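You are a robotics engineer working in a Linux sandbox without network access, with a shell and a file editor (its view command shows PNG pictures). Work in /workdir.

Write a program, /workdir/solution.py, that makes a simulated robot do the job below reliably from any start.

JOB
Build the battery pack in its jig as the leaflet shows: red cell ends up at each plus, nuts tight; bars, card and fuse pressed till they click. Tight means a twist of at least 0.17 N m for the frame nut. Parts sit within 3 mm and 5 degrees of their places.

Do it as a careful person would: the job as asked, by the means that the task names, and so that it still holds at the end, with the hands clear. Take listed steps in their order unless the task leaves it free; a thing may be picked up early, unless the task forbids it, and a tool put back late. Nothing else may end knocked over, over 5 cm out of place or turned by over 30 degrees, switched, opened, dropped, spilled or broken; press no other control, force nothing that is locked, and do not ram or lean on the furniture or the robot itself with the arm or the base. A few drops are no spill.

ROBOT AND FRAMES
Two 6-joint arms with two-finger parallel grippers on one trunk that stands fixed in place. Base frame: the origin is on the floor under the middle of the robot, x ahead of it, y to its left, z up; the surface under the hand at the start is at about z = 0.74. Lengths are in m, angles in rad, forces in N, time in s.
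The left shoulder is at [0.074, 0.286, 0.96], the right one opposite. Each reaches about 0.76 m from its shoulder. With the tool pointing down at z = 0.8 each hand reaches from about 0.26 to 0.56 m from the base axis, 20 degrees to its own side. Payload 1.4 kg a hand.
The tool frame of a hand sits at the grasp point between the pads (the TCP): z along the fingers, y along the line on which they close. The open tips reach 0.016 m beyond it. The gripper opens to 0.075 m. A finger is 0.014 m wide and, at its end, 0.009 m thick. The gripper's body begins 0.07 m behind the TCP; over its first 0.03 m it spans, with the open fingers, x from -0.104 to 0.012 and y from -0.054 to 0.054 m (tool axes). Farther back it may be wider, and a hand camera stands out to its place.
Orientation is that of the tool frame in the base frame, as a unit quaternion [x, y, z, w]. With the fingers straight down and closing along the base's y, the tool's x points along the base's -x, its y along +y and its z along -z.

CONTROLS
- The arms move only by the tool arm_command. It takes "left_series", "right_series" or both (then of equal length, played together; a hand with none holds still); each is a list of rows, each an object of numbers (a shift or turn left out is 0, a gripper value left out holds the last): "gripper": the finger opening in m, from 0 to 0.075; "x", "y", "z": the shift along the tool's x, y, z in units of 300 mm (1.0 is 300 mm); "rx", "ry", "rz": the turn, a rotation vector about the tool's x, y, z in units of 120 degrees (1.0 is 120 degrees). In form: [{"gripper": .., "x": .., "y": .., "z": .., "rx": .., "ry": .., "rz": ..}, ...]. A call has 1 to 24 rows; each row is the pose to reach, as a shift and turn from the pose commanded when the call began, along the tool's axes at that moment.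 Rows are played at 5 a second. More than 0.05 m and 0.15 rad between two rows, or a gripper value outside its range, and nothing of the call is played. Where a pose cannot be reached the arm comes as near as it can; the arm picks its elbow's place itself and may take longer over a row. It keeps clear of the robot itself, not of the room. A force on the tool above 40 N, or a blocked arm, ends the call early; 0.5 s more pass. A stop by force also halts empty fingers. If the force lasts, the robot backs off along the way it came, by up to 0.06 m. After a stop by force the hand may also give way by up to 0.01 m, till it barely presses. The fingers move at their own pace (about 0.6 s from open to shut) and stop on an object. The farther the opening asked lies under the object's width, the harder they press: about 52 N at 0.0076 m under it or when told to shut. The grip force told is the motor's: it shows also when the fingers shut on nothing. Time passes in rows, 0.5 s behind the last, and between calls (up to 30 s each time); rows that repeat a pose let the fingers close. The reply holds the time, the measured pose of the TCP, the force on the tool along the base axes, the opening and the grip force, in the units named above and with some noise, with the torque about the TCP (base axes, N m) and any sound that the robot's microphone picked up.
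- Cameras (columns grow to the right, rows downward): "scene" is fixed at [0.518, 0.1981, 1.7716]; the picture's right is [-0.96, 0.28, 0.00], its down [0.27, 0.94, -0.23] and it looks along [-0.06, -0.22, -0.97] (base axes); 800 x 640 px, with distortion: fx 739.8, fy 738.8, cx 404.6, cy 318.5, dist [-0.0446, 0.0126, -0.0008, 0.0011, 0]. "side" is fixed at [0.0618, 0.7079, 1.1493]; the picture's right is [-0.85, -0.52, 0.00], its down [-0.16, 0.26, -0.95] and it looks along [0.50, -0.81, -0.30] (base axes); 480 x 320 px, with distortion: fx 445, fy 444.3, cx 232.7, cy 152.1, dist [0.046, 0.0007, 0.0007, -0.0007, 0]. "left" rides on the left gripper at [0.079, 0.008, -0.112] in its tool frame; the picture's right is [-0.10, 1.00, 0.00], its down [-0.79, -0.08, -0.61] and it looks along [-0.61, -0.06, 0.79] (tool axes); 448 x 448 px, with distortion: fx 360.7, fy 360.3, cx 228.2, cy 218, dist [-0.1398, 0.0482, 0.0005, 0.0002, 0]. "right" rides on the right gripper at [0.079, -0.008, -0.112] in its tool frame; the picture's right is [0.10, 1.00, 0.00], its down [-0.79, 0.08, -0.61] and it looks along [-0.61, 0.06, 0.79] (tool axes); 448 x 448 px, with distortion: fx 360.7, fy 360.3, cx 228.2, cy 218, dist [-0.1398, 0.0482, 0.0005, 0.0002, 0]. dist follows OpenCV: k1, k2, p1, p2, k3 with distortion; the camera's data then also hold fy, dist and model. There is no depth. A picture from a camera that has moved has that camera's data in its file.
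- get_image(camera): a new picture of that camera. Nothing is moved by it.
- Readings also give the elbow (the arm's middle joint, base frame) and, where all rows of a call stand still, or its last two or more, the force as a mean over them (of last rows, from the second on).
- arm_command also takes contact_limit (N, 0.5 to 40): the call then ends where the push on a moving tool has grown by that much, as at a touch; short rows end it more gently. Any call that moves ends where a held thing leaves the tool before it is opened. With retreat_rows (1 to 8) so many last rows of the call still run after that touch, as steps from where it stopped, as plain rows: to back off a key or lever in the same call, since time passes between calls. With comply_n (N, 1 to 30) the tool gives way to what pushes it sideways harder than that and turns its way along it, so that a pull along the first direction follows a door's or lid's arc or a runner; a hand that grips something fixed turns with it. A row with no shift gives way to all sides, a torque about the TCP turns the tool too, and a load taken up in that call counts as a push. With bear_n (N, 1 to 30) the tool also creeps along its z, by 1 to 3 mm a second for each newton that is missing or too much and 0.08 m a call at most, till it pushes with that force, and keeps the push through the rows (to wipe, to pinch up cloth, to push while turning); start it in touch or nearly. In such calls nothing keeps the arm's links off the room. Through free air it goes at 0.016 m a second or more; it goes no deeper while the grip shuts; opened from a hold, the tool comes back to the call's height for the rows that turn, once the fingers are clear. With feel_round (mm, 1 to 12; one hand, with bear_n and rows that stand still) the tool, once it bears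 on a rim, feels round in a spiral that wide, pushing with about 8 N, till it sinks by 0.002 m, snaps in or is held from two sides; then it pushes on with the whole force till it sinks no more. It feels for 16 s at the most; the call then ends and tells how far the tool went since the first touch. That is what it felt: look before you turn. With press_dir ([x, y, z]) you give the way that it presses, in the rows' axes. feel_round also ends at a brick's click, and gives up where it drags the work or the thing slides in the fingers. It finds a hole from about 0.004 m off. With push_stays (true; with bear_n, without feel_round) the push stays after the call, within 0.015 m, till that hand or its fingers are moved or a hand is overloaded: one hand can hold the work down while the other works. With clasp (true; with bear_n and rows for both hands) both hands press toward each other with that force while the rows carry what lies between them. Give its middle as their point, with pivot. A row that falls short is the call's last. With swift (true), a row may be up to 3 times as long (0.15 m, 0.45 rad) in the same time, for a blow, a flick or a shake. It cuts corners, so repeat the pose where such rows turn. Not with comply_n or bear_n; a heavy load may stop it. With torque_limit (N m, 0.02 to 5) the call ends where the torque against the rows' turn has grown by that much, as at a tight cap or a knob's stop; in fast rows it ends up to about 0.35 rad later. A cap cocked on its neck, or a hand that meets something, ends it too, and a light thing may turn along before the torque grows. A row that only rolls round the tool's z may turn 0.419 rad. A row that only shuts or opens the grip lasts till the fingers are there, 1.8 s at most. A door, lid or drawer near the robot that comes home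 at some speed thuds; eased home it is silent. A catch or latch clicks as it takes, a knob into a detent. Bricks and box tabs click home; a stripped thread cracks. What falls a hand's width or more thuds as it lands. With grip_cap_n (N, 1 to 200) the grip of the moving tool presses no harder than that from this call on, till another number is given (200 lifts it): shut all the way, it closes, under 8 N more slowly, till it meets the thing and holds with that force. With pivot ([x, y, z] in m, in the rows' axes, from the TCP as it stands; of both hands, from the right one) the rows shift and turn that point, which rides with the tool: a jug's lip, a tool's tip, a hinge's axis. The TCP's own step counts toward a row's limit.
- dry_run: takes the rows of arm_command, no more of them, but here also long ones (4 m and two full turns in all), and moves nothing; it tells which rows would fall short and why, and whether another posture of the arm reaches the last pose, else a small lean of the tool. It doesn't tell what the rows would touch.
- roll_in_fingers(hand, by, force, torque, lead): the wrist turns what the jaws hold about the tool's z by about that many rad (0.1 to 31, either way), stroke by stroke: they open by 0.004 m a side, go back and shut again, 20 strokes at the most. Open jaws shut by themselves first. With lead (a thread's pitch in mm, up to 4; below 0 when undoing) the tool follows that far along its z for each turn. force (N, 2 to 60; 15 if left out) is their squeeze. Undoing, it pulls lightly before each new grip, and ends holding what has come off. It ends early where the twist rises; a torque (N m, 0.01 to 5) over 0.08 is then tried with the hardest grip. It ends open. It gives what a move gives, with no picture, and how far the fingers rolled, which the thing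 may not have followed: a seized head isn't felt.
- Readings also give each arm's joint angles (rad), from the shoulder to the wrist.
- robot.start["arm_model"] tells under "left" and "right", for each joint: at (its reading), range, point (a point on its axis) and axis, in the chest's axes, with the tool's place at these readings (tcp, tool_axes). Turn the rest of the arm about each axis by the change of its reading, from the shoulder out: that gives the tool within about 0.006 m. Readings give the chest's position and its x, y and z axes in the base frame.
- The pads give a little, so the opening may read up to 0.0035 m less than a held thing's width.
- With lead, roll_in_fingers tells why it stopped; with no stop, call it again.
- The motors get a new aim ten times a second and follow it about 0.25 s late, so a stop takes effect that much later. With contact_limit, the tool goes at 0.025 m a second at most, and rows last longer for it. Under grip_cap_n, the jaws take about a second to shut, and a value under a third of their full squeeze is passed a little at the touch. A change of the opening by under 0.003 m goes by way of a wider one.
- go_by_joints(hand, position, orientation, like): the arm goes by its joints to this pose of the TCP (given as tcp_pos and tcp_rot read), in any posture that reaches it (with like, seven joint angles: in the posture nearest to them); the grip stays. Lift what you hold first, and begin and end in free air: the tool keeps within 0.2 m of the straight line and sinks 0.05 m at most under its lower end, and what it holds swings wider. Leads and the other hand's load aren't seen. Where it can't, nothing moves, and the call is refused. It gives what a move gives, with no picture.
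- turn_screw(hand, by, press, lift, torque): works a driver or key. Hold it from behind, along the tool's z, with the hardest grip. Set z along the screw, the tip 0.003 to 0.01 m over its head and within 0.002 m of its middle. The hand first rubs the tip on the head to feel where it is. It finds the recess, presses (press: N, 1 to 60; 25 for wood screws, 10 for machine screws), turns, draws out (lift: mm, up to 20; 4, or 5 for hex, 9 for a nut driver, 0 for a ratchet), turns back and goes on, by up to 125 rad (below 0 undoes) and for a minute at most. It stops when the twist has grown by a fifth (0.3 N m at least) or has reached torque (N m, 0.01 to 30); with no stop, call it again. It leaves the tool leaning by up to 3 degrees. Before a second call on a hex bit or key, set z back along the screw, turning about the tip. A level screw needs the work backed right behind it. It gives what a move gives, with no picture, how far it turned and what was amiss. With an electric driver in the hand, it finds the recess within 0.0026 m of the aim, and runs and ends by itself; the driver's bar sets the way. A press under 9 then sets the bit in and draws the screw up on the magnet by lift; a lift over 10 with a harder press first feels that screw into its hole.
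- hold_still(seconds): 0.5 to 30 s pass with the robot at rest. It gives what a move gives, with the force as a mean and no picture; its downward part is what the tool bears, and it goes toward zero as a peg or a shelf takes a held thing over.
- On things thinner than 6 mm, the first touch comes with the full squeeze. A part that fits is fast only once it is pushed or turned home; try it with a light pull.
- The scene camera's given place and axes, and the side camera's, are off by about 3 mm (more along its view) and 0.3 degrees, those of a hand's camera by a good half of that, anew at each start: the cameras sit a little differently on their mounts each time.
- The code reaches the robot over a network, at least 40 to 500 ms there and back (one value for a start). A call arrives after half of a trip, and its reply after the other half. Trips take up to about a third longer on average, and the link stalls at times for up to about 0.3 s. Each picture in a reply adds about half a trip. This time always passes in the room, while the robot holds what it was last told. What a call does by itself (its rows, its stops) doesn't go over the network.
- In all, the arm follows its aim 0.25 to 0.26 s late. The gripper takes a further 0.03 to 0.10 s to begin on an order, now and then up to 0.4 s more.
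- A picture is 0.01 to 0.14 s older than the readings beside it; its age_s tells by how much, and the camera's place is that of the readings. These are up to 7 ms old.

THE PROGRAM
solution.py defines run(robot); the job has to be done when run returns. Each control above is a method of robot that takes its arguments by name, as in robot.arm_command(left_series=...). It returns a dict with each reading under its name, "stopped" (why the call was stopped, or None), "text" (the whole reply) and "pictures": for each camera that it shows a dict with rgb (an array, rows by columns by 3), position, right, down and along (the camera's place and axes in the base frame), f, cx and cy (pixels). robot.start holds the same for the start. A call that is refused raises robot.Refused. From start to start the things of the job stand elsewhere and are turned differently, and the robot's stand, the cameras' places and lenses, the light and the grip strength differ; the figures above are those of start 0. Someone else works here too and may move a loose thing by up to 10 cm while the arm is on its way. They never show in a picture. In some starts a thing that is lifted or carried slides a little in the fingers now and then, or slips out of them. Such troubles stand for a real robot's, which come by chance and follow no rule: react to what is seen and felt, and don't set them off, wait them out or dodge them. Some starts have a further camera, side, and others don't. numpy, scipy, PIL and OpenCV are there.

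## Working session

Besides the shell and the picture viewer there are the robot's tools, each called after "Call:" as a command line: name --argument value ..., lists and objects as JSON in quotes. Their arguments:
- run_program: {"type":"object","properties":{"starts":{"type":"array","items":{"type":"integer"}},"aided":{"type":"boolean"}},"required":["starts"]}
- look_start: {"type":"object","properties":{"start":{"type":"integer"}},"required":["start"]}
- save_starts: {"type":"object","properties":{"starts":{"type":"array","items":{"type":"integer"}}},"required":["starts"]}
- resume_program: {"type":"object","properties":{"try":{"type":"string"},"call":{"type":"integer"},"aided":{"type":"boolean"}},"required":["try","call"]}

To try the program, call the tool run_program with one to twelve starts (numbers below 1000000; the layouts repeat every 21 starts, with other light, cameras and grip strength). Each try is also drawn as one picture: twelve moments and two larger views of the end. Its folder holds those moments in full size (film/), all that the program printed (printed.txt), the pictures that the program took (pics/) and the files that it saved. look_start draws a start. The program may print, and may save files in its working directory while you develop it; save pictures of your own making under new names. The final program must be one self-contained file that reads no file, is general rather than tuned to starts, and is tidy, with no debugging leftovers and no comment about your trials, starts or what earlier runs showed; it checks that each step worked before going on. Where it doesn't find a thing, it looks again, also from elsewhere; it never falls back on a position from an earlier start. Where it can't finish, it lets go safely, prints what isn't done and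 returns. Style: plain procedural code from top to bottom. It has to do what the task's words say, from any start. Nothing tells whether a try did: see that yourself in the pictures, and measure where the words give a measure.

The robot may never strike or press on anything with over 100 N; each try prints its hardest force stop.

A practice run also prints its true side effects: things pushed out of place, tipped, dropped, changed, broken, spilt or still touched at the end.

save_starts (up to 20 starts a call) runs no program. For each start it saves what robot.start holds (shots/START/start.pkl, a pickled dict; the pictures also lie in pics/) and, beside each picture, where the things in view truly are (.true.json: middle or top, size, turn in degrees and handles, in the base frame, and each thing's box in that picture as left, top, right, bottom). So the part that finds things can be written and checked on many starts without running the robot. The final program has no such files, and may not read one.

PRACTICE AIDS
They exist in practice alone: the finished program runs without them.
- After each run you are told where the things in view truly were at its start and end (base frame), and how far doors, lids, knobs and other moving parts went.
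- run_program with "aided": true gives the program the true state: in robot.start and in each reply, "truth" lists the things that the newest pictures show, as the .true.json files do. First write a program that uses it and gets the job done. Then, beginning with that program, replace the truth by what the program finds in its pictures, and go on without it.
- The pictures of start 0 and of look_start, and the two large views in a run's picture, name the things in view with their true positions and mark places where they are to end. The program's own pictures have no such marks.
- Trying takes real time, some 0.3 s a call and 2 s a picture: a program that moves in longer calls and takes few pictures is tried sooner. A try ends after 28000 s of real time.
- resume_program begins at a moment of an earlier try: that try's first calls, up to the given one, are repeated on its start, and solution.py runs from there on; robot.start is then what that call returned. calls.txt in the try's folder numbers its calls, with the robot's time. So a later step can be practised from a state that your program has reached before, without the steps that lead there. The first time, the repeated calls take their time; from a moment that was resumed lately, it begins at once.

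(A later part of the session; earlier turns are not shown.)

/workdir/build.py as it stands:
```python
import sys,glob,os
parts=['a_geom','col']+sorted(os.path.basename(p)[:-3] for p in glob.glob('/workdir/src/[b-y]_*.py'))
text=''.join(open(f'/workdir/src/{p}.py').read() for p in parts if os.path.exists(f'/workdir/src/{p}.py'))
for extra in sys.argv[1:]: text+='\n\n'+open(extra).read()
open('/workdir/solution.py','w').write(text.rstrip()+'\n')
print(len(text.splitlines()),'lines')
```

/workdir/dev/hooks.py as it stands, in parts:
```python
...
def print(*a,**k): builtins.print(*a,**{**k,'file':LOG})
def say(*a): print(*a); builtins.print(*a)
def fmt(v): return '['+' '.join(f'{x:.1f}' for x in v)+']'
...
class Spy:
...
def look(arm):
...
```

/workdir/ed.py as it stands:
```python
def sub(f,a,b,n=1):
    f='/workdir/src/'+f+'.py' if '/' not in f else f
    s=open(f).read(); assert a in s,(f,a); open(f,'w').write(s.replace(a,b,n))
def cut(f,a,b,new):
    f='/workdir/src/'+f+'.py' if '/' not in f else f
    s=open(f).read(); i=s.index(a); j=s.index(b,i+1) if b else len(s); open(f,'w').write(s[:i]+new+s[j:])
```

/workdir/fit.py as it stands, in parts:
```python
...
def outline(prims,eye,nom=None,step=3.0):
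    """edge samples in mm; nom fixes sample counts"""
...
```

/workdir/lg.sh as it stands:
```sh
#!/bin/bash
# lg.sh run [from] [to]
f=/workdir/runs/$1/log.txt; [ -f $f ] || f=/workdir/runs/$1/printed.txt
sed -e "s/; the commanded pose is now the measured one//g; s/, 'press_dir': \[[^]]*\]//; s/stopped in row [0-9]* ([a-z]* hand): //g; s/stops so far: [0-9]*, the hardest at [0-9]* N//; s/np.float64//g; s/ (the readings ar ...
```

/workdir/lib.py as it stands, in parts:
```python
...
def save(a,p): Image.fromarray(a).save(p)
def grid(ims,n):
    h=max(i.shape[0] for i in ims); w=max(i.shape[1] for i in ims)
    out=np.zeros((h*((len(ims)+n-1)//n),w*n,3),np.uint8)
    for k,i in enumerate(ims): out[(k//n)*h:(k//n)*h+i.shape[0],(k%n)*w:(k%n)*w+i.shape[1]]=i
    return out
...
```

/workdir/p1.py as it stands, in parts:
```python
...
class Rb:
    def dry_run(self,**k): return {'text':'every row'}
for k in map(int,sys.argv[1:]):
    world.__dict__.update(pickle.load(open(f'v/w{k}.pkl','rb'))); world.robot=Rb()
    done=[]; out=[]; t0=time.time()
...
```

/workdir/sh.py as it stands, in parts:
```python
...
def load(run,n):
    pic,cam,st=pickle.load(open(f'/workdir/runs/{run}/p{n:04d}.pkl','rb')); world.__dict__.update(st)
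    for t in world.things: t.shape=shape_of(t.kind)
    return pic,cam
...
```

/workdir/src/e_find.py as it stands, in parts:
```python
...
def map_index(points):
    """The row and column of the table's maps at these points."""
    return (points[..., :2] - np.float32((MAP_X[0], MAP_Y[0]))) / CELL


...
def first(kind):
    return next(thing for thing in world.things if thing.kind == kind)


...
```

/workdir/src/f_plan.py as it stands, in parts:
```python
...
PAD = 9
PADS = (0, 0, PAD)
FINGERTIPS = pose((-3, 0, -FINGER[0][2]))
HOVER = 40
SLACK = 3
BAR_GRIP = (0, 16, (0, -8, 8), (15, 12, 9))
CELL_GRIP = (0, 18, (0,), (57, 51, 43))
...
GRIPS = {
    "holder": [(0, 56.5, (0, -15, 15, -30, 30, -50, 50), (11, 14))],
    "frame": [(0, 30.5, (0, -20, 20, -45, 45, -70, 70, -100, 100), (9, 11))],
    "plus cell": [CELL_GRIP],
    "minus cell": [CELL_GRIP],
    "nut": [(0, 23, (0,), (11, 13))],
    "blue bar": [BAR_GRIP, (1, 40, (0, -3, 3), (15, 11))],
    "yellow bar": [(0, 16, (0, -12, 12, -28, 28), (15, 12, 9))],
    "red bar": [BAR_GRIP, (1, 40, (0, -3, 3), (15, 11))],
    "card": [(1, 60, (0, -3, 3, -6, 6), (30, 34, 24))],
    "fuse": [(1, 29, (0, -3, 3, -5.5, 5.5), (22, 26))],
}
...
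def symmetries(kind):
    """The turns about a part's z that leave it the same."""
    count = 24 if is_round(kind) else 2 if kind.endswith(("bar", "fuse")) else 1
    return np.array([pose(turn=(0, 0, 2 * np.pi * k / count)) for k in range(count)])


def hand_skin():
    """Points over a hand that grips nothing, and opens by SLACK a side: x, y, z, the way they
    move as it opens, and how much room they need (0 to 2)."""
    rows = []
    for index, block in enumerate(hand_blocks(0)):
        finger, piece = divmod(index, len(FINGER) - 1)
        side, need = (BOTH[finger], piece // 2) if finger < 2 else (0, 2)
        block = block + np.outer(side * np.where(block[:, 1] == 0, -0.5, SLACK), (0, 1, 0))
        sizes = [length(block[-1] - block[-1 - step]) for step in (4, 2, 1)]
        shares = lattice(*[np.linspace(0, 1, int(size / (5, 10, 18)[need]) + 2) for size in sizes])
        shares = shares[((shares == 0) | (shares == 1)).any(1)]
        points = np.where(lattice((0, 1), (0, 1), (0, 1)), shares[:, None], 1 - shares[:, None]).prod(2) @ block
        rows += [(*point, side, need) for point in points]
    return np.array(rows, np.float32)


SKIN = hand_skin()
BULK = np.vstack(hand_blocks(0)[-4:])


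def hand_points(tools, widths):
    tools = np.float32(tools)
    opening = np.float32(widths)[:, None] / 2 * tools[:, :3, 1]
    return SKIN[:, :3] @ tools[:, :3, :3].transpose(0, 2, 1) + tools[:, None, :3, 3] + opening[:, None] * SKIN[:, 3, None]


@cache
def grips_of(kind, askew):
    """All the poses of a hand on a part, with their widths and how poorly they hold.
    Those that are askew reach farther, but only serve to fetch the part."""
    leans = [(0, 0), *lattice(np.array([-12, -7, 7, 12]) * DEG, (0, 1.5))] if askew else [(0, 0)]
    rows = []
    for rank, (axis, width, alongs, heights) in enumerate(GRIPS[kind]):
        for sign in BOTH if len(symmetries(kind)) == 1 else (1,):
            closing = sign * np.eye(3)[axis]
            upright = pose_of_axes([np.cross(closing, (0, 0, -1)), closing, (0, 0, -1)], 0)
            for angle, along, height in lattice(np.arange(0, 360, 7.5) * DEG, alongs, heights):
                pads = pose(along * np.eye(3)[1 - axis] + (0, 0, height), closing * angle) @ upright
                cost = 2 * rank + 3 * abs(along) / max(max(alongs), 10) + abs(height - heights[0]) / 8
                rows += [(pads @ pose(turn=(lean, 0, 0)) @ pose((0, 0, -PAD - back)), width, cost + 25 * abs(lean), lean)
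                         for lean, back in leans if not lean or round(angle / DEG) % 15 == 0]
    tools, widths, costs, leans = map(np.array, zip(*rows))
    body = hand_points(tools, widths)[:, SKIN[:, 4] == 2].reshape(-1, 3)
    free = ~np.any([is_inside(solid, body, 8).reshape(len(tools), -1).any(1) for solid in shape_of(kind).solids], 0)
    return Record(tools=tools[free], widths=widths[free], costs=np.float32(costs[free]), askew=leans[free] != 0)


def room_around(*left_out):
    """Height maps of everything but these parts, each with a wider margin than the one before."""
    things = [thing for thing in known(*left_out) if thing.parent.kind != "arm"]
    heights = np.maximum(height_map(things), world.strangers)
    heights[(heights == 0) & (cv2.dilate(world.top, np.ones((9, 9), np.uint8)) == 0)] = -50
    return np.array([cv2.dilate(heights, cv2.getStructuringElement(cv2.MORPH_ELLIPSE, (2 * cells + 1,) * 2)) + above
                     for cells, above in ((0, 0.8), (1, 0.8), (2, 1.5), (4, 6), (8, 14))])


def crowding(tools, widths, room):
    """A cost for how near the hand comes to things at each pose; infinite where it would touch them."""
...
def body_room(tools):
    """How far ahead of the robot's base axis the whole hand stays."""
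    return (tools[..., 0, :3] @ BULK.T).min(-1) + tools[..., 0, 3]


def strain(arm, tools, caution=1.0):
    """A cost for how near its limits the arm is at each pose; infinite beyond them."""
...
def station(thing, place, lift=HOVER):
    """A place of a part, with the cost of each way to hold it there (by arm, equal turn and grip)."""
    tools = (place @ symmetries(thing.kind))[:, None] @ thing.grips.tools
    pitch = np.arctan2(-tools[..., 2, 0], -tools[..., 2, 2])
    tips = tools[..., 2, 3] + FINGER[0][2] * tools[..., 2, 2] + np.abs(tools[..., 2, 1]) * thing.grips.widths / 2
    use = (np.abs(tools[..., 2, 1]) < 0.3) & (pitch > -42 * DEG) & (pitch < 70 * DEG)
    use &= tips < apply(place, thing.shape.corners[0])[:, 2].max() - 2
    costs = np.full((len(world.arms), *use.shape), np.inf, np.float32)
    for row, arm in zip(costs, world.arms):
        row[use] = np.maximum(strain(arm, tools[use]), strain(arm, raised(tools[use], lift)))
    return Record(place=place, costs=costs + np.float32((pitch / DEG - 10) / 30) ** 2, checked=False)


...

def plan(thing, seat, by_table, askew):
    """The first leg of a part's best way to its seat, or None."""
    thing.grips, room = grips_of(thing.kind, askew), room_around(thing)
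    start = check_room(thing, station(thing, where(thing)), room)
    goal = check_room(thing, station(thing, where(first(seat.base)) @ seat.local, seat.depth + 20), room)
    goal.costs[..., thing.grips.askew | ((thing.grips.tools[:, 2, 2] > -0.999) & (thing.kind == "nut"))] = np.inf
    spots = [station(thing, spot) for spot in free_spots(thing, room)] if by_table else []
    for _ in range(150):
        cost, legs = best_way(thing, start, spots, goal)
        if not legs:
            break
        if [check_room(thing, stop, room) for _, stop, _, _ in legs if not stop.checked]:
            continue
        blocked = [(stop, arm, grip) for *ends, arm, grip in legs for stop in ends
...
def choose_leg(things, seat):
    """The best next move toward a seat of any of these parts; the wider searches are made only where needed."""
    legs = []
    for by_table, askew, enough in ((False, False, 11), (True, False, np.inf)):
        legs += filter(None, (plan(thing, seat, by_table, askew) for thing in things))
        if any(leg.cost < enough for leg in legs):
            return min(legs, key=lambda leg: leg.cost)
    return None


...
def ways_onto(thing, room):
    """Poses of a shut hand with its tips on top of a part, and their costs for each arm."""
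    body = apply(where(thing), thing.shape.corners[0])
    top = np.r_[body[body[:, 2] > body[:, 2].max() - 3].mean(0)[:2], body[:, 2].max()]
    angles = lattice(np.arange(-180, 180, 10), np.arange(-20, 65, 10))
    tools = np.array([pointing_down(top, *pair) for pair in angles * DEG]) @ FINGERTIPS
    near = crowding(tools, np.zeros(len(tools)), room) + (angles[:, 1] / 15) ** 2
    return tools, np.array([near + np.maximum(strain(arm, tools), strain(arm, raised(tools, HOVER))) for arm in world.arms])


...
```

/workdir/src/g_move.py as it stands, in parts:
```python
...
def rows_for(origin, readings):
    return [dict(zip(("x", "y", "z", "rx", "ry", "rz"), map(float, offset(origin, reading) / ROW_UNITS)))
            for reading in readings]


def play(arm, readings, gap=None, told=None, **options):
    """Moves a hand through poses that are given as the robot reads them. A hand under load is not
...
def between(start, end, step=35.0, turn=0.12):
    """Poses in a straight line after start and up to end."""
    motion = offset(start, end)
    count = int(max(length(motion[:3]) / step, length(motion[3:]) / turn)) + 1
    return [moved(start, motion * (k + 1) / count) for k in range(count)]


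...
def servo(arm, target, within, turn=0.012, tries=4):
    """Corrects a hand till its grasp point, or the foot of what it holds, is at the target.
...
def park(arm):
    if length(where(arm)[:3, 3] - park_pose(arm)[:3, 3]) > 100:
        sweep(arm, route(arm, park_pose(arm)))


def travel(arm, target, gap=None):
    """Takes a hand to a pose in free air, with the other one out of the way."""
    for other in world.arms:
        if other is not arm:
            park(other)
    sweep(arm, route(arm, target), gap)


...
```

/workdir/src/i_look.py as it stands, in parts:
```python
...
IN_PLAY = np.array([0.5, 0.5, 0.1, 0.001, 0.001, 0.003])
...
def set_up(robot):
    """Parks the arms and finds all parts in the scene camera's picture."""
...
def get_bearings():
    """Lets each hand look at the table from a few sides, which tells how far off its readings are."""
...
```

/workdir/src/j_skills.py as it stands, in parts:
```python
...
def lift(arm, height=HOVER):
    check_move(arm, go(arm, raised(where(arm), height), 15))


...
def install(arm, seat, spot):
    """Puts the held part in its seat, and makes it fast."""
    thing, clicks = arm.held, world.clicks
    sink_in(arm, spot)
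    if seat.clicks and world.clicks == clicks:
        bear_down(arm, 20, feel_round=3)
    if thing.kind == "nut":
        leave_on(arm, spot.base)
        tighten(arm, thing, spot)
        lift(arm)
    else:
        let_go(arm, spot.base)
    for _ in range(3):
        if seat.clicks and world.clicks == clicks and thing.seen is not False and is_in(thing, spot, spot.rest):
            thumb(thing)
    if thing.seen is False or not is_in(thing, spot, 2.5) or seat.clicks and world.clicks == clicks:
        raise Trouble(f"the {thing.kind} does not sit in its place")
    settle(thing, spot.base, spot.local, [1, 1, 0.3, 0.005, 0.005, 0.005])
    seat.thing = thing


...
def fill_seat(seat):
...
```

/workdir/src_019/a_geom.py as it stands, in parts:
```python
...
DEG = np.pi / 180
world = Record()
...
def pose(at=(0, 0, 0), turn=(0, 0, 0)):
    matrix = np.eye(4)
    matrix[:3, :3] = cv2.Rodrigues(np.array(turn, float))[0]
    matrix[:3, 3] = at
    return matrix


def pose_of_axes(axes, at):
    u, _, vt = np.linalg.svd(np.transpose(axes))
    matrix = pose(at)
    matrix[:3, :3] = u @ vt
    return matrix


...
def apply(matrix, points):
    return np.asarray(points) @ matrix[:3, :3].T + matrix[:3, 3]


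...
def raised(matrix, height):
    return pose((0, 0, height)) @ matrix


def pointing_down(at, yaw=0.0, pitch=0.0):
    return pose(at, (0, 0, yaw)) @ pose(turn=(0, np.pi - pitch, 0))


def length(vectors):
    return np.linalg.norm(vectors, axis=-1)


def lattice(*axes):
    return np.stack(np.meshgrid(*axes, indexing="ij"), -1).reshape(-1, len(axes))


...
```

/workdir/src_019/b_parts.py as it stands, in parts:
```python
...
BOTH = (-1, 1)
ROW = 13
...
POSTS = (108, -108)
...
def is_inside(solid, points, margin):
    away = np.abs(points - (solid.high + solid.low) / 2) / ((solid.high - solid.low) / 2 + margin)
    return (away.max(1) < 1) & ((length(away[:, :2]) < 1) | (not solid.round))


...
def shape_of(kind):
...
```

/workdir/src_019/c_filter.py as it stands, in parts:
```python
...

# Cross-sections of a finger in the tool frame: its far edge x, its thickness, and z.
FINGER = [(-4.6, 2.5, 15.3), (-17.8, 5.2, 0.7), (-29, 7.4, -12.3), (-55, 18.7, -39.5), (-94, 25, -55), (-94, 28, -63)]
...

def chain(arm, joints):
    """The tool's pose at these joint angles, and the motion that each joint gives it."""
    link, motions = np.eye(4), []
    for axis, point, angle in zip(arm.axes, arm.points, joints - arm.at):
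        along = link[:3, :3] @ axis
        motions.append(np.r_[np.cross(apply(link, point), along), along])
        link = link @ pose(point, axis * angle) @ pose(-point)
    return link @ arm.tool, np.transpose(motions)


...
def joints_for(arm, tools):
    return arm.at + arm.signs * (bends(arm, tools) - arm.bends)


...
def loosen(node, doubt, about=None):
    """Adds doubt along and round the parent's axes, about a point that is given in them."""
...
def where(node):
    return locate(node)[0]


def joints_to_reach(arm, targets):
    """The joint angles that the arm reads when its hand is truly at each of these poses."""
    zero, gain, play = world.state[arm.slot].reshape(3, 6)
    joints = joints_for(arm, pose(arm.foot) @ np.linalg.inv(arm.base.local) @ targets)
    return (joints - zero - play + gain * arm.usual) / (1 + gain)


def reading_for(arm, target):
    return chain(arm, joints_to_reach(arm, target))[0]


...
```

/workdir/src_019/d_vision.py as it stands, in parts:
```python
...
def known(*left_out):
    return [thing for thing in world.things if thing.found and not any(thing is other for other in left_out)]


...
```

```bash
cd /workdir; cat > ev.sh <<'E'
#!/bin/bash
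# key events
/workdir/lg.sh $1 $2 $3 | grep -v "^  [0-9]* \(look\|dry\)\|^   search\|CHECKP\|^PROBE" | awk '!/^  [0-9]+ t/ || /bear_n|heard|FORCE|roll|blocked|reach/' | sed "s/ n[0-9]* d\[[^]]*\]//; s/{'contact_limit': 5}//; s/^ *//" | cut -c1-${W:-150} | uniq
E
for k in 42 47 44 52; do echo "=== $k"; ./ev.sh 020_start$k; done
```

```text
=== 42
PICK holder left at[523.1 99.8 739.3] cost 1.0 legs 1 pitch 22/23 pad[0 0 11.0]
AIM [0.0 0]
lower holder [0 0 9.3] -> [1.1 -1.8 6.1][-0.5 -0.5 0.2]
lower holder [1.1 -1.8 6.1] -> [0.7 -3.6 4.4][-1.0 0 0]
38 t114 l got[-0.2 4.2 -2.1] F[1.1 -2.4 8.6] gap55.6 {'bear_n': 8, 'feel_round': 4}   [0013, 0028, 0004]
bear_down holder [0.7 -3.6 4.4] -> [1.4 -2.4 4.7][-3.4 -0.6 0.3]
in? False holder out 9.4 [0.6 -2.8 4.4][-2.2 -0.6 0.3]
AIM [-1.3 0]
lower holder [-0.9 -0.2 8.7] -> [-1.3 1.0 1.7][0.4 0.3 0.1]
lower holder [-1.3 1.0 1.7] -> [-1.4 1.0 0.9][0.4 0.3 0.1]
in? True holder out 2.2 [-0.9 0.7 1.3][0.3 0.3 0.1]
in? True holder out 1.0 [-0.1 0.8 0.6][0.1 -0.1 0]
PICK card right at[553.2 -339.2 742.0] cost 2.2 legs 1 pitch 36/38 pad[0.0 0 30.0]
AIM [-0.7 0]
lower card [-1.7 -0.1 14.6] -> [-0.2 -0.7 12.9][-0.2 -0.4 0.2]
lower card [-0.2 -0.7 12.9] -> [-0.8 0.2 1.6][0.0 -0.3 0.1]
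in? True card out 2.5 [-0.8 0.1 2.4][0.2 -0.4 0.1]
157 t297 r got[0.2 -0.4 -2.1] F[-1.0 0.2 6.1] gap58.5 {'bear_n': 20, 'feel_round': 3} SANK  [0005, 0002, 0002] heard: snap SANK
bear_down card [-0.8 0.1 2.4] -> [-0.4 0.1 0.7][0.1 -0.6 0.1]
in? True card out 0.5 [-0.7 0.5 0.1][0.8 1.3 -0.3]
SEAT card True
PICK fuse right at[464.6 -228.3 742.2] cost 15.7 legs 2 pitch 8/8 pad[-5.5 0 22.0]
PUT fuse [364.0 -305.2 742.0]
SLID fuse 6.0
lower fuse [0.4 -0.4 4.8] -> [1.1 0 -1.0][0.3 0.3 0]
PICK fuse right at[364.7 -305.4 740.5] cost 15.3 legs 2 pitch 0/0 pad[-5.5 0 22.0]
PUT fuse [364.0 -305.2 741.6]
lower fuse [0.6 0.6 5.3] -> [0.1 0.6 -0.3][-0.1 -0.1 0]
PICK fuse right at[363.6 -305.1 741.9] cost 6.2 legs 1 pitch -30/60 pad[-5.5 0 22.0]
AIM [-0.7 0]
SLID fuse 1.4
lower fuse [-1.4 -0.6 12.6] -> [0.8 -0.4 5.4][0.3 -0.9 -0.4]
lower fuse [0.8 -0.4 5.4] -> [0.2 -0.1 5.6][0.4 -0.8 -0.2]
in? True fuse out 6.3 [0.7 -0.2 6.2][0.4 -0.4 -0.1]
221 t401 r got[2.4 -0.7 -9.5] F[-1.1 -1.3 1.0] gap27.5 {'bear_n': 20, 'feel_round': 3} SANK  [0015, 0001, 0062] heard: snap SANK
bear_down fuse [0.7 -0.2 6.2] -> [3.7 -0.8 -2.4][0.5 -5.5 -1.4]
in? True fuse out 0.1 [3.5 0.3 -0.4][0.7 -5.0 -1.5]
SEAT fuse True
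=== 47
PICK holder left at[450.7 111.2 737.8] cost 0.4 legs 1 pitch 15/15 pad[0.0 0 11.0]
AIM [0.0 0]
lower holder [0.1 -0.4 8.9] -> [1.0 -4.3 6.3][-0.7 0.1 -0.1]
lower holder [1.0 -4.3 6.3] -> [0.7 -4.4 6.3][-0.5 0.1 -0.3]
39 t117 l got[-2.8 -1.5 -1.9] F[3.8 -4.6 8.5] gap55.5 {'bear_n': 8, 'feel_round': 4}   [0007, 0026, 0009]
bear_down holder [0.7 -4.4 6.3] -> [-0.8 -6.8 5.4][-3.7 -2.8 0.4]
in? False holder out 11.9 [-0.3 -7.9 5.7][-2.2 -3.1 0.5]
AIM [-1.3 0]
lower holder [-0.6 0.1 9.9] -> [-1.3 0.2 6.8][0 0 0.1]
lower holder [-1.3 0.2 6.8] -> [-0.7 -3.7 5.8][-0.5 0.1 -0.1]
57 t156 l got[-3.3 4.3 -2.7] F[0.5 -1.9 5.7] gap55.6 {'bear_n': 8, 'feel_round': 4}   [0021, 0055, 0013]
bear_down holder [-0.7 -3.7 5.8] -> [-2.7 -1.6 4.8][-1.8 -2.3 -0.2]
in? False holder out 10.7 [-0.7 -1.8 6.1][-1.6 -2.6 0]
AIM [1.3 0]
lower holder [1.1 0.5 9.2] -> [1.8 -0.2 7.6][0 -0.4 0]
lower holder [1.8 -0.2 7.6] -> [2.6 0.2 7.4][0 -0.3 0]
73 t192 l got[-1.7 -0.4 -3.6] F[-2.9 3.4 6.6] gap55.6 {'bear_n': 8, 'feel_round': 4}   [0016, 0, 0018]
bear_down holder [2.6 0.2 7.4] -> [0.6 3.5 4.1][2.6 -2.0 -0.4]
in? False holder out 8.5 [0.3 1.3 4.5][1.3 -2.3 -0.4]
AIM [0.0 1.2]
lower holder [-0.2 1.5 8.6] -> [-0.1 1.4 3.6][0.1 0.1 -0.2]
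lower holder [-0.1 1.4 3.6] -> [0.3 1.1 0.9][0.1 0.1 0]
in? True holder out 1.9 [-0.5 -0.3 1.6][0.2 0.1 -0.1]
in? True holder out 1.0 [-0.7 0.1 0.6][0.1 0.3 -0.1]
PICK card right at[494.9 -348.0 742.5] cost 2.7 legs 1 pitch 36/37 pad[0.0 0 34.0]
AIM [-0.7 0]
lower card [-0.9 -0.3 14.8] -> [1.6 0 14.3][0.2 -0.4 -0.2]
lower card [1.6 0 14.3] -> [3.3 1.9 14.1][0.0 -1.1 -0.3]
in? False card out 13.9 [4.1 1.4 13.9][-0.1 -1.3 -0.2]
AIM [-2.0 0]
lower card [-2.4 0.2 15.1] -> [-1.4 -0.4 12.6][-0.3 0 0.2]
lower card [-1.4 -0.4 12.6] -> [-1.3 0.7 2.4][-0.1 0.1 -0.3]
in? True card out 2.1 [-0.7 0.4 2.1][-0.1 0 -0.3]
in? True card out 1.6 [0.1 0.2 1.1][0.8 1.9 -0.6]
THUMB card right z [ 0.13 -0.11 -0.98] x [ 0.75 -0.63  0.17]
217 t417 r got[-0.2 -0.1 -2.1] F[-1.3 -0.5 0.6] gap0.0  the force on the tool changed by as much as was asked; the commanded pose now lies on the row'
218 t422 r got[0.6 -1.8 -4.2] F[-10.7 4.6 26.7] gap0.0 {'bear_n': 25} 
in? True card out 1.6 [-2.3 0.5 1.3][0.3 3.5 -0.4]
SEAT card True
PICK fuse right at[348.8 -283.7 741.7] cost 10.2 legs 1 pitch -23/67 pad[-5.5 0 22.0]
AIM [-0.7 0]
lower fuse [-1.2 0.2 13.3] -> [-1.0 1.6 12.0][0.4 -0.3 0]
lower fuse [-1.0 1.6 12.0] -> [-1.4 1.2 10.4][0.5 0 0]
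in? True fuse out 8.8 [-1.4 1.5 8.7][0.2 -0.1 0.3]
247 t477 r got[0.6 -0.6 -7.7] F[-1.3 0.9 5.4] gap27.3 {'bear_n': 20, 'feel_round': 3}  right hand out of reach, approached as far as the arm can: row 
bear_down fuse [-1.4 1.5 8.7] -> [-0.3 1.1 2.0][0.4 -2.7 -0.1]
in? True fuse out 2.1 [0.2 1.2 1.9][0.2 -2.3 -0.2]
THUMB fuse right z [ 0.13 -0.11 -0.98] x [ 0.75 -0.63  0.17]
264 t506 r got[1.5 -1.7 -6.0] F[-8.4 2.6 26.3] gap0.2 {'bear_n': 25}  heard: snap
in? True fuse out 1.9 [0.6 -0.5 1.5][1.1 -0.7 -0.2]
SEAT fuse True
=== 44
PICK holder left at[474.2 257.3 736.8] cost 0.2 legs 1 pitch 7/8 pad[0.0 0 11.0]
AIM [0.0 0]
lower holder [-0.4 -0.3 9.2] -> [-0.1 0.4 8.4][0.1 -0.1 0.1]
lower holder [-0.1 0.4 8.4] -> [-0.6 -0.1 8.4][0.1 0.1 0]
35 t91 l got[0.0 -4.2 -6.9] F[0.6 0.9 2.4] gap55.8 {'bear_n': 8, 'feel_round': 4} SANK  [0.001, 0029, 0069] SANK
bear_down holder [-0.6 -0.1 8.4] -> [0.1 -4.4 2.0][0.3 -0.6 0.1]
in? True holder out 2.3 [0.1 -3.9 1.5][0.2 -0.7 0]
in? True holder out 1.1 [-0.4 -1.3 0.4][0.2 0.4 0.3]
PICK card right at[491.6 -199.0 742.0] cost 2.1 legs 1 pitch 35/37 pad[0.0 0 30.0]
AIM [-0.7 0]
lower card [-0.9 0.3 15.6] -> [-1.6 -0.1 13.2][0.2 -0.4 0.2]
lower card [-1.6 -0.1 13.2] -> [-0.9 -0.1 1.4][0.2 -0.4 0.3]
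in? True card out 1.9 [-0.5 -0.1 1.7][0.3 -0.4 0.1]
62 t147 r got[-0.4 0.1 -3.5] F[-0.4 2.8 9.6] gap58.4 {'bear_n': 20, 'feel_round': 3}   [0005, 0009, 0012]
bear_down card [-0.5 -0.1 1.7] -> [1.1 0.6 0.6][0.8 -2.7 -0.2]
in? True card out 1.4 [1.5 0.8 1.1][0.6 -0.8 -0.2]
THUMB card right z [-0.  0. -1.] x [ 0.87 -0.5  -0.  ]
74 t166 r got[0.7 -1.0 -2.6] F[-1.8 -1.0 0.5] gap0.1  the force on the tool changed by as much as was asked; the commanded pose now lies on the row's 
75 t170 r got[0.8 -1.6 -4.9] F[-8.1 -0.3 26.0] gap0.1 {'bear_n': 25} 
in? True card out 1.5 [3.6 0.9 1.2][0.1 -4.9 -0.5]
SEAT card True
PICK fuse right at[440.2 -210.0 742.0] cost 18.2 legs 2 pitch 15/15 pad[-5.5 0 22.0]
PUT fuse [327.6 -313.3 741.9]
lower fuse [0.0 0.8 4.2] -> [1.0 -0.1 -0.3][-0.2 -0.2 0.1]
PICK fuse right at[328.2 -313.2 742.2] cost 10.0 legs 1 pitch -23/67 pad[-5.5 0 22.0]
AIM [-0.7 0]
lower fuse [-0.4 -0.4 13.5] -> [0.9 0.1 11.6][0.2 -0.5 -0.8]
lower fuse [0.9 0.1 11.6] -> [1.0 0.6 12.0][0.4 -0.8 -0.9]
in? False fuse out 11.7 [0.0 0.5 11.5][0.2 -0.9 -0.7]
AIM [-2.0 0]
lower fuse [-2.3 -0.2 12.6] -> [-1.4 0.8 11.2][0.1 -0.2 0]
lower fuse [-1.4 0.8 11.2] -> [-0.8 0.6 11.1][-0.2 -0.3 -0.3]
in? False fuse out 11.4 [-0.9 0.7 11.4][-0.1 -0.4 -0.2]
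AIM [0.6 0]
lower fuse [0.9 -0.3 14.0] -> [2.1 0.8 7.2][-0.2 -0.4 -0.3]
lower fuse [2.1 0.8 7.2] -> [1.6 1.0 7.3][-0.2 -0.4 -0.3]
in? True fuse out 8.1 [1.7 0.9 8.1][0.1 -0.6 -0.4]
142 t276 r got[-0.2 0.5 -10.4] F[-4.6 -2.6 9.3] gap27.2 {'bear_n': 20, 'feel_round': 3}  right hand out of reach, approached as far as the arm can: ro
bear_down fuse [1.7 0.9 8.1] -> [3.7 1.1 1.5][-0.9 -3.4 -0.7]
in? True fuse out 0.7 [3.1 0.7 0.3][-1.0 -2.7 -0.8]
SEAT fuse True
=== 52
PICK holder left at[479.3 134.0 737.4] cost 0.3 legs 1 pitch 15/15 pad[0 0 11.0]
AIM [0.0 0]
lower holder [0.8 0.4 9.4] -> [-0.6 0.4 2.0][0.2 0.1 0.1]
lower holder [-0.6 0.4 2.0] -> [-0.3 0.5 0.2][0.2 0.1 0.1]
in? True holder out 1.2 [0.4 0.1 0.7][0.2 0.2 0.1]
in? True holder out 0.9 [0.4 0.3 0.6][0.1 0.2 0.1]
PICK card right at[499.8 -329.2 742.1] cost 2.1 legs 1 pitch 35/38 pad[0 0 30.0]
AIM [-0.7 0]
62 t130 r got[0.1 -0.1 -14.1] F[-2.3 0.2 3.6] gap58.9  the force on the tool changed by as much as was asked; the commanded pose now lies on the row's
lower card [-2.0 -0.3 15.4] -> [-1.9 -0.4 1.4][0.1 0.5 0.1]
in? True card out 0.9 [-1.8 0.4 0.8][0.1 1.0 0.1]
in? True card out 0.8 [-2.3 0.5 0.2][1.1 3.6 -0.2]
SEAT card True
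PICK fuse right at[420.9 -295.7 741.8] cost 17.2 legs 2 pitch 15/15 pad[-5.5 0 22.0]
PUT fuse [404.0 -265.2 741.8]
lower fuse [-1.4 0.1 4.7] -> [-0.9 0.4 -0.3][0.0 0.1 0.2]
PICK fuse right at[403.2 -265.1 741.7] cost 7.4 legs 1 pitch -30/60 pad[-5.5 0 22.0]
AIM [-0.7 0]
lower fuse [-0.7 -0.4 13.0] -> [0.5 0.8 11.2][0.4 -0.4 0.1]
lower fuse [0.5 0.8 11.2] -> [2.0 2.2 11.5][0.8 -1.1 -0.2]
in? False fuse out 11.4 [2.5 2.2 11.1][0.8 -1.0 -0.3]
AIM [-2.0 0]
LOSE blue bar [509.4 -44.7 737.8]
lower fuse [-2.0 -0.3 13.6] -> [0.4 0.6 7.1][0.2 -0.4 -0.1]
lower fuse [0.4 0.6 7.1] -> [-0.2 1.2 6.7][0.4 -0.4 -0.3]
in? True fuse out 6.4 [-0.1 0.8 6.3][0.2 -0.4 -0.2]
119 t209 r got[-1.8 -0.8 -7.7] F[-1.3 -0.5 2.4] gap27.2 {'bear_n': 20, 'feel_round': 3} SANK  [001, 0003, 0061] heard: snap SANK
bear_down fuse [-0.1 0.8 6.3] -> [1.6 0.1 -0.1][-0.2 -4.6 -1.1]
in? True fuse out -0.1 [1.5 0.8 -0.5][0.5 -4.1 -1.1]
SEAT fuse True
```

```bash
cd /workdir; for k in 45 49; do echo "=== $k"; ./ev.sh 020_start$k | sed -n '/PICK card/,$p'; done
```

```text
=== 45
PICK card right at[498.1 -392.5 741.7] cost 2.7 legs 1 pitch 35/38 pad[0.0 0 34.0]
AIM [-0.7 0]
SLID card 1.4
lower card [-0.9 -0.2 15.7] -> [-0.7 -1.1 13.1][-0.1 0.4 -0.1]
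lower card [-0.7 -1.1 13.1] -> [-1.1 -0.3 2.5][0.0 0.4 -0.1]
in? True card out 2.0 [-0.5 -0.1 1.9][0.2 0.6 0]
in? True card out 1.5 [0.1 0.4 1.1][0.8 1.7 -0.3]
THUMB card right z [-0.  0. -1.] x [-0. -1. -0.]
92 t192 r got[-0.1 0.1 -2.1] F[-0.8 -0.4 0.8] gap0.2  the force on the tool changed by as much as was asked; the commanded pose now lies on the row's 
93 t196 r got[-1.4 -2.2 -4.1] F[-3.3 2.7 27.4] gap0.2 {'bear_n': 25} 
in? True card out 1.5 [-2.2 1.2 1.1][0.5 3.3 0]
SEAT card True
DRAG fuse right [743.7 -325.7 742.2] shift [-96.6 -25.9 0] z [ 0.66  0.38 -0.64] x [-0.56 -0.32 -0.77]
106 t218 r got[-71.1 -26.2 -4.6] F[6.1 1.5 6.6] gap0.2 {'bear_n': 5} 
DRAG fuse right [743.5 -325.6 742.7] shift [-96.6 -25.9 0] z [ 0.66  0.38 -0.64] x [-0.56 -0.32 -0.77]
121 t244 r got[-40.6 -0.8 25.7] F[21.7 12.4 6.9] gap0.2 {'bear_n': 5} 
DRAG fuse right [743.5 -325.6 742.8] shift [-96.6 -25.9 0] z [ 0.66  0.38 -0.64] x [-0.56 -0.32 -0.77]
135 t270 r got[-42.5 -0.9 27.1] F[23.4 12.4 5.9] gap0.2 {'bear_n': 5} 
DRAG fuse right [743.4 -325.5 742.9] shift [-96.6 -25.9 0] z [ 0.66  0.38 -0.64] x [-0.56 -0.32 -0.77]
150 t297 r got[-61.0 -25.0 -2.7] F[6.1 1.3 12.6] gap0.2 {'bear_n': 5} 
DRAG fuse right [743.4 -325.5 743.0] shift [-96.6 -25.9 0] z [ 0.66  0.38 -0.64] x [-0.56 -0.32 -0.77]
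166 t324 r got[-42.1 -0.5 28.3] F[23.9 12.5 5.8] gap0.2 {'bear_n': 5} 
SEAT fuse False
=== 49
PICK card right at[492.6 -316.9 743.2] cost 2.1 legs 1 pitch 36/37 pad[0 0 30.0]
AIM [-0.7 0]
lower card [-0.7 0 14.8] -> [-0.1 0.9 13.4][0 -0.4 0]
lower card [-0.1 0.9 13.4] -> [1.4 0.5 13.5][0.0 -0.5 -0.1]
in? False card out 14.0 [1.1 0.5 13.9][-0.1 -0.5 -0.2]
AIM [-2.0 0]
lower card [-2.1 0.5 15.6] -> [-0.7 0.7 13.0][0.1 0 0.1]
lower card [-0.7 0.7 13.0] -> [-0.7 1.0 13.2][0.2 -0.2 0.1]
in? False card out 13.5 [-1.4 1.3 13.3][0.2 0.2 0.1]
AIM [0.6 0]
lower card [0.2 -0.3 14.9] -> [1.7 0.9 13.2][0.2 -0.5 0]
lower card [1.7 0.9 13.2] -> [3.8 1.3 13.2][0.2 -1.0 -0.1]
in? False card out 14.1 [4.8 -0.4 14.0][0.2 -1.1 -0.6]
AIM [-0.7 1.2]
lower card [-1.3 1.5 15.1] -> [-0.4 1.6 13.2][0.1 0.3 0]
lower card [-0.4 1.6 13.2] -> [-0.1 1.3 13.2][0.0 0.3 -0.2]
in? False card out 13.4 [-1.2 2.3 13.3][0.1 0.5 -0.1]
AIM [-0.7 -1.2]
lower card [-0.7 -0.9 14.6] -> [0.0 -1.1 13.1][-0.3 -0.5 0]
lower card [0.0 -1.1 13.1] -> [0.7 -1.3 13.0][-0.2 -0.9 -0.1]
in? False card out 13.8 [1.1 -2.0 13.6][-0.3 -1.1 -0.4]
AIM [-3.3 0]
lower card [-2.9 1.2 15.2] -> [-2.4 1.6 13.4][0.3 0 0.2]
lower card [-2.4 1.6 13.4] -> [-1.3 3.2 12.8][0.3 -0.3 0.2]
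in? False card out 13.4 [-1.8 3.2 13.1][0.4 0 0.1]
AIM [1.9 0]
lower card [1.2 -0.1 15.2] -> [3.0 0.2 13.0][0.1 -0.1 -0.3]
lower card [3.0 0.2 13.0] -> [4.5 0.7 13.1][0 -0.3 -0.3]
in? False card out 13.5 [4.4 0.2 13.6][0 -0.2 -0.5]
AIM [-2.0 1.2]
lower card [-1.7 1.3 15.4] -> [-1.2 0.5 3.2][0.0 -0.2 -0.4]
lower card [-1.2 0.5 3.2] -> [-1.0 0.3 1.4][0.0 -0.2 -0.4]
in? True card out 1.9 [-0.9 0.2 1.9][0.0 -0.2 -0.7]
in? True card out 1.3 [0.2 0.2 1.0][0.6 1.5 -0.7]
THUMB card right z [-0.  0. -1.] x [ 0.64 -0.77 -0.  ]
171 t286 r got[0.6 -0.6 -3.2] F[1.4 2.3 1.0] gap0.1  the force on the tool changed by as much as was asked; the commanded pose now lies on the row's l
172 t290 r got[-0.3 -1.4 -3.7] F[-7.7 2.1 26.7] gap0.1 {'bear_n': 25} 
in? True card out 1.9 [-1.1 0.6 1.4][1.0 0.7 -0.9]
SEAT card True
DRAG fuse right [411.8 -132.0 744.2] shift [0 -100.0 0] z [ 0.17 -0.   -0.98] x [-0.98  0.   -0.17]
184 t312 r got[3.6 -88.4 -1.5] F[0.4 2.2 5.9] gap0.1 {'bear_n': 5} 
PICK fuse right at[419.6 -224.6 744.4] cost 16.8 legs 2 pitch 15/15 pad[-5.5 0 22.0]
LOSE fuse [419.6 -224.6 744.4]
TROUBLE the fuse is not where it was
CLEAR HANDS
DRAG fuse right [414.6 -162.2 744.4] shift [0 -70.0 0] z [ 0. -0. -1.] x [-0.34  0.94 -0.  ]
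203 t343 r got[1.1 -59.0 -0.5] F[1.1 2.3 5.0] gap0.2 {'bear_n': 5} 
PICK fuse right at[416.7 -221.7 744.4] cost 16.9 legs 2 pitch 15/15 pad[-5.5 0 22.0]
PUT fuse [384.0 -385.2 744.5]
lower fuse [1.1 1.9 4.6] -> [2.0 1.6 0.2][0.0 -0.1 0.1]
PICK fuse right at[385.9 -383.9 744.6] cost 6.9 legs 1 pitch -37/52 pad[-5.5 0 22.0]
232 t386 r got[1.1 -1.0 5.4] F[-0.1 -2.0 16.8] gap34.4  FORCE 45 N  FORCE 45 N
TROUBLE the right arm was stopped: FORCE 45 N
CLEAR HANDS
SEAT fuse False
```

```bash
cd /workdir; cat > e7.py <<'E'
from ed import *
cut('c_filter','# Cross-sections','def chain','''# A finger as it looks: cross-sections in the tool frame, with the far edge x, the thickness and z, and its outline.
FINGER = [(-4.6, 2.5, 15.3), (-17.8, 5.2, 0.7), (-29, 7.4, -12.3), (-55, 18.7, -39.5), (-94, 25, -55), (-94, 28, -63)]
FINGER_OUTLINE = np.array([(-41.1, 1.7, -25.2), (-17.8, 0.1, 0.7), (-4.6, 0.1, 15.2), (5.3, 0.2, 15.4),
                           (6.5, 2.4, 14.8), (6.1, 3.7, 9.5), (6.3, 7.4, -12.3), (6.5, 18.7, -39.5)])
# A finger as it touches things: a stack of blocks, with the far edge x, the thickness, and from which z to which.
TIP = 16
FINGER_BLOCKS = [(-7, 9, 5, TIP), (-30.5, 9, -12.5, 5), (-49, 16.5, -32.5, -12.5), (-78, 22, -46.5, -32.5),
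                 (-104, 28, -70, -46.5)]
# The hand's body, motor, boom and camera, each as eight corners.
BODY = [lattice((-102, 10), (-54, 54), (-100, -68)), lattice((-76, -10), (-33, 33), (-205, -100)),
        lattice((-10, 79), (-14, 14), (-129, -115)), apply(pose((79, 0, -112), (0, -0.66, 0)), lattice((-12, 12), (-21, 21), (-23, 0)))]


def hand_blocks(gap):
    """The pieces of a hand as it looks, each as eight corners in the tool frame."""
    blocks = []
    for side in BOTH:
        cuts = [lattice((x, 6.4), side * (gap / 2 + np.array([0, thick])), [z]) for x, thick, z in FINGER]
        blocks += [np.vstack(pair) for pair in zip(cuts, cuts[1:])]
    return blocks + [lattice((-98, 8), (-54, 54), (-100, -63))] + BODY[1:]


''')
cut('f_plan','def hand_skin','def hand_points','''def hand_skin():
    """Points over a hand that grips nothing, and opens by SLACK a side: x, y, z, the way they
    move as it opens, and how much room they need (0 to 2)."""
    rows = []
    fingers = [(lattice((x, 7), (-0.5 * side, (thick + SLACK) * side), heights), side, piece // 2)
               for side in BOTH for piece, (x, thick, *heights) in enumerate(FINGER_BLOCKS)]
    for block, side, need in fingers + [(block, 0, 2) for block in BODY]:
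        sizes = [length(block[-1] - block[-1 - step]) for step in (4, 2, 1)]
        shares = lattice(*[np.linspace(0, 1, int(size / (6.5, 11, 18)[need]) + 2) for size in sizes])
        shares = shares[((shares == 0) | (shares == 1)).any(1)]
        points = np.where(lattice((0, 1), (0, 1), (0, 1)), shares[:, None], 1 - shares[:, None]).prod(2) @ block
        rows += [(*point, side, need) for point in points]
    return np.array(rows, np.float32)


SKIN = hand_skin()


''')
sub('f_plan','BULK.T','np.vstack(BODY).T')
cut('f_plan','@cache\ndef grips_of','def room_around','''@cache
def grips_of(kind):
    """All the poses of a hand on a part, with their widths and how poorly they hold."""
    rows = []
    for rank, (axis, width, alongs, heights) in enumerate(GRIPS[kind]):
        for sign in BOTH if len(symmetries(kind)) == 1 else (1,):
            closing = sign * np.eye(3)[axis]
            upright = pose_of_axes([np.cross(closing, (0, 0, -1)), closing, (0, 0, -1)], 0)
            for angle, along, height in lattice(np.arange(0, 360, 5) * DEG, alongs, heights):
                pads = pose(along * np.eye(3)[1 - axis] + (0, 0, height), closing * angle) @ upright
                cost = 2 * rank + 3 * abs(along) / max(max(alongs), 10) + abs(height - heights[0]) / 8
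                rows.append((pads @ pose((0, 0, -PAD)), width, cost))
    tools, widths, costs = map(np.array, zip(*rows))
    body = hand_points(tools, widths)[:, SKIN[:, 3] == 0].reshape(-1, 3)
    free = ~np.any([is_inside(solid, body, 8).reshape(len(tools), -1).any(1) for solid in shape_of(kind).solids], 0)
    return Record(tools=tools[free], widths=widths[free], costs=np.float32(costs[free]))


''')
sub('f_plan','FINGERTIPS = pose((-3, 0, -FINGER[0][2]))\n','')
sub('f_plan','FINGER[0][2]','TIP')
sub('f_plan','''    tools = np.array([pointing_down(top, *pair) for pair in angles * DEG]) @ FINGERTIPS
''','''    tools = np.array([pointing_down(top, yaw, pitch) @ pose((-7 * np.sign(pitch), 0, -TIP)) for yaw, pitch in angles * DEG])
''')
sub('f_plan','near = crowding(tools, np','near = crowding(raised(tools, 1), np')
sub('f_plan','def plan(thing, seat, by_table, askew)','def plan(thing, seat, by_table)')
sub('f_plan','grips_of(thing.kind, askew), room_around(thing)','grips_of(thing.kind), room_around(thing)')
sub('f_plan','''goal.costs[..., thing.grips.askew | ((thing.grips.tools[:, 2, 2] > -0.999) & (thing.kind == "nut"))] = np.inf''','''if thing.kind == "nut":
        goal.costs[..., thing.grips.tools[:, 2, 2] > -0.999] = np.inf''')
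sub('f_plan','for by_table, askew, enough in ((False, False, 11), (True, False, np.inf))','for by_table, enough in ((False, 11), (True, np.inf))')
sub('f_plan','plan(thing, seat, by_table, askew) for','plan(thing, seat, by_table) for')
sub('f_plan','(0, -3, 3, -5.5, 5.5), (22, 26)','(0, -3, 3, -6.5, 6.5, -9, 9), (22, 26)')
sub('f_plan','(0, 16, (0, -8, 8), (15, 12, 9))','(0, 16, (0, -8, 8), (15, 12, 17.5))')
sub('f_plan','(0, -12, 12, -28, 28), (15, 12, 9)','(0, -12, 12, -28, 28), (15, 12, 17.5)')
sub('f_plan','(pitch < 70 * DEG)','(pitch < 73 * DEG)')
E
python e7.py; export OMP_NUM_THREADS=1; python -c "
from lib import *
print(SKIN.shape)"; (python p1.py 0 1 2 3 4 5 6 7 8 9 > v/o1.txt 2>&1 &  python p1.py 10 11 12 13 14 15 16 17 18 19 > v/o2.txt 2>&1; wait); cat v/o1.txt v/o2.txt
```

```text
(1008, 5)
0 [416. -86.] 8s DRAG frame [632.  94.] left [-100.    0.] p30 y-20 | card R 5 p49/50 | fuse RR 17 p5/5
1 [372.  47.] 13s red bar LL 13 p30/30 | card R 6 p49/50 | DRAG fuse [ 613. -206.] right [-26. -97.] p30 y0 | DRAG fuse [ 587. -302.] right [-100.    0.] p20 y0 | fuse RR 19 p15/15
2 [374.  67.] 37s frame L 4 p15/15 | card R 5 p44/45 | DRAG fuse [ 452. -226.] right [-61.  35.] p0 y90 | DRAG fuse [ 392. -191.] right [ -0. -40.] p0 y90 | DRAG fuse [ 392. -231.] right [-10.  39.] p0 y80 | DRAG fuse [ 381. -193.] right [ 10. -39.] p0 y90
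3 [376. -81.] 11s frame L 4 p40/40 | card R 5 p44/45 | DRAG fuse [ 752. -296.] right [-100.    0.] p50 y20 | fuse RR 20 p25/25
4 [367. -16.] 25s frame R 8 p45/45 | nut LR 8 p10/10 | card R 6 p49/50 | DRAG fuse [ 611. -277.] right [-26. -97.] p30 y-20 | DRAG fuse [ 585. -374.] right [-100.    0.] p20 y-30 | DRAG fuse [ 485. -374.] right [-97.  26.] p0 y70 | fuse R 11 p-20/70
5 [379. -98.] 6s frame R 7 p-10/-10 | yellow bar R 9 p55/55 | card R 5 p43/45 | fuse R 12 p-20/70
6 [ 365. -107.] 7s DRAG frame [607. -29.] left [-71.  71.] p40 y-30 | nut LR 8 p10/10 | blue bar RR 10 p25/25 | card R 6 p43/45 | fuse R 10 p-25/65
7 [367. -19.] 16s frame L 6 p40/40 | nut LR 10 p35/35 | blue bar R 5 p40/40 | yellow bar R 4 p45/45 | card R 6 p48/50 | DRAG fuse [ 417. -117.] right [  -0. -100.] p10 y0 | fuse RR 20 p20/20
8 [ 321. -131.] 44s card R 11 p47/50 | DRAG fuse [ 388. -279.] right [-35. -61.] p0 y-70 | DRAG fuse [ 353. -339.] right [-10. -39.] p0 y-80 | DRAG fuse [ 342. -378.] right [20. 35.] p0 y50 | DRAG fuse [ 362. -343.] right [-20. -35.] p0 y-80
9 [375.  53.] 13s card R 5 p44/45 | fuse RR 19 p20/20
10 [373. -18.] 11s card R 6 p48/50 | fuse RR 18 p10/10
11 [365. -24.] 11s frame L 7 p45/45 | nut LR 8 p5/5 | card R 5 p43/45 | DRAG fuse [ 402. -352.] right [-49.  49.] p0 y60 | fuse R 11 p-20/70
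12 [ 406. -124.] 6s frame L 9 p50/50 | red bar RR 11 p30/30 | card R 5 p43/45 | fuse RR 17 p15/15
13 [ 374. -117.] 7s frame R 5 p40/40 | blue bar R 10 p55/55 | card R 5 p43/45 | fuse RR 21 p15/15
14 [ 320. -130.] 18s frame R 4 p-10/-10 | nut LR 8 p10/10 | card R 10 p42/45 | DRAG fuse [ 559. -258.] right [-18. -68.] p0 y-100 | DRAG fuse [ 541. -326.] right [ 0. 40.] p0 y100 | DRAG fuse [ 541. -286.] right [ -0. -40.] p0 y100 | DRAG fuse [ 541. -326.] right [ 0. 40.] p0 y100
15 [422.  -2.] 8s DRAG frame [614. 153.] left [-97.  26.] p30 y-10 | nut LR 10 p30/30 | blue bar R 5 p40/40 | card R 6 p48/50 | fuse RR 16 p10/10
16 [373.  73.] 21s red bar LL 11 p25/25 | card R 5 p48/50 | DRAG fuse [469.  40.] left [  0. 100.] p10 y-0 | fuse LR 19 p10/10
17 [365.  -1.] 13s frame L 6 p40/40 | DRAG yellow bar [ 578. -278.] right [ 18. -68.] p20 y-0 | DRAG yellow bar [ 596. -345.] right [10. 39.] p20 y-0 | DRAG yellow bar [ 606. -307.] right [-20. -35.] p20 y-0 | DRAG yellow bar [ 586. -341.] right [20. 35.] p20 y-0 | card R 5 p43/45 | fuse RR 19 p15/15
18 [404. -28.] 14s frame L 5 p45/45 | nut LR 10 p35/35 | card R 6 p47/50 | DRAG fuse [ 528. -390.] right [-97.  26.] p0 y90 | fuse RR 16 p15/15
19 [363. -80.] 12s card R 6 p43/45 | fuse RR 20 p10/10
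```

```bash
cd /workdir; cat > dev/probe.py <<'E'
def probe(pts):
    holder=first('holder'); room=room_around(holder); best=[]
    for y in POSTS:
        for yaw in range(-180,180,15):
            P=pointing_down(apply(where(holder),(ROW,y,88)),yaw*DEG,0)
            tools=np.array([P@pose((0,-py,-pz)) for py,pz in ((0,14),(20,-20),(30,-50))])
            for arm in world.arms:
                best.append(((crowding(tools,np.zeros(3),room)+strain(arm,tools)+strain(arm,raised(tools,40))).max(),y,P,arm))
    c,y,P,arm=min(best,key=lambda b:b[0]); print('PROBE',c,y,arm.name)
    for i,(px,py,pz) in enumerate(pts):
        P=pose(apply(where(holder),(ROW,y,88))-P[:3,3])@P; T=P@pose((-px,-py,-pz))
        if i==0: travel(arm,raised(T,30),0)
        servo(arm,raised(T,12),2); look(arm); servo(arm,raised(T,6),.6)
        goal=reading_for(arm,raised(where(arm),-30)); r=play(arm,between(arm.read,goal,1.3),contact_limit=4)
        a=apply(np.linalg.inv(where(arm))@where(holder),(ROW,y,88)); loosen(holder,IN_PLAY); look(arm)
        say('PROBE',px,py,bool(r['stopped']),fmt(a),fmt(apply(np.linalg.inv(where(arm))@where(holder),(ROW,y,88))))
        lift(arm,28)
def run(robot):
    robot=Spy(robot); k=int(os.getcwd().split('start')[-1])
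    try:
        set_up(robot); get_bearings()
        fill_seat(world.seats[0])
        H=where(first('holder')); say('holder',fmt(H[:3,3]),np.arctan2(H[1,0],H[0,0])/DEG)
        arm=world.arms[1]; park(world.arms[0])
        for dx in (0,20,40):
          for pitch in (45,50,55,60,65,70):
            T=H@pointing_down((-25+dx,50,6.7+22+4),0,pitch*DEG)@pose((0,0,-PAD)); out=[]
            for a in world.arms:
                joints = np.linspace(joints_for(a, a.read), joints_to_reach(a, T), 5)[1:]
                t=robot.dry_run(**{a.name+'_series':rows_for(a.read,[chain(a,j)[0] for j in joints])})['text']
                out.append('ok' if '4 (' not in t else t[t.find('4 ('):][:90])
            say('DRY',dx,pitch,round(body_room(T)),out)
        if k==50: probe([(0,5,16),(0,7,16),(0,9,16),(0,11,16),(0,13,5),(0,16,-12),(0,18,-12),(0,20,-12),(0,23,-32),(0,26,-32),(0,29,-46)])
        if k==56: probe([(0,6,16),(0,8,16),(0,10,16),(0,12,16),(0,14,5),(0,17,-12),(0,21,-12),(0,24,-32),(0,27,-32),(8,0,16),(10,0,16),(12,0,5)])
    except Exception: traceback.print_exc(file=__import__('sys').stdout)
E
python build.py dev/hooks.py dev/probe.py; cat > p3.py <<'E'
from lib import *
ims=[]
for k in map(int,sys.argv[1:]):
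    world.__dict__.update(pickle.load(open(f'v/w{k}.pkl','rb')))
    r=room_around()[0]; im=cv2.applyColorMap(np.uint8(np.clip((r+10)*3,0,255)),cv2.COLORMAP_VIRIDIS)[...,::-1]
    im=np.ascontiguousarray(im[40:360,40:610][::-1,::-1]); im=cv2.resize(im,None,fx=1.6,fy=1.6,interpolation=0)
    for t in known():
        i=map_index(apply(where(t),t.shape.middle)); cv2.putText(im,t.kind[:6],(int((609-i[1])*1.6),int((359-i[0])*1.6)),0,.4,(255,255,255),1)
    cv2.putText(im,str(k),(5,25),0,.8,(255,0,0),2); ims.append(im)
save(grid(ims,2),'v/a.png')
E
OMP_NUM_THREADS=1 python p3.py 2 17 1 4 3 0
```

```text
1986 lines
```

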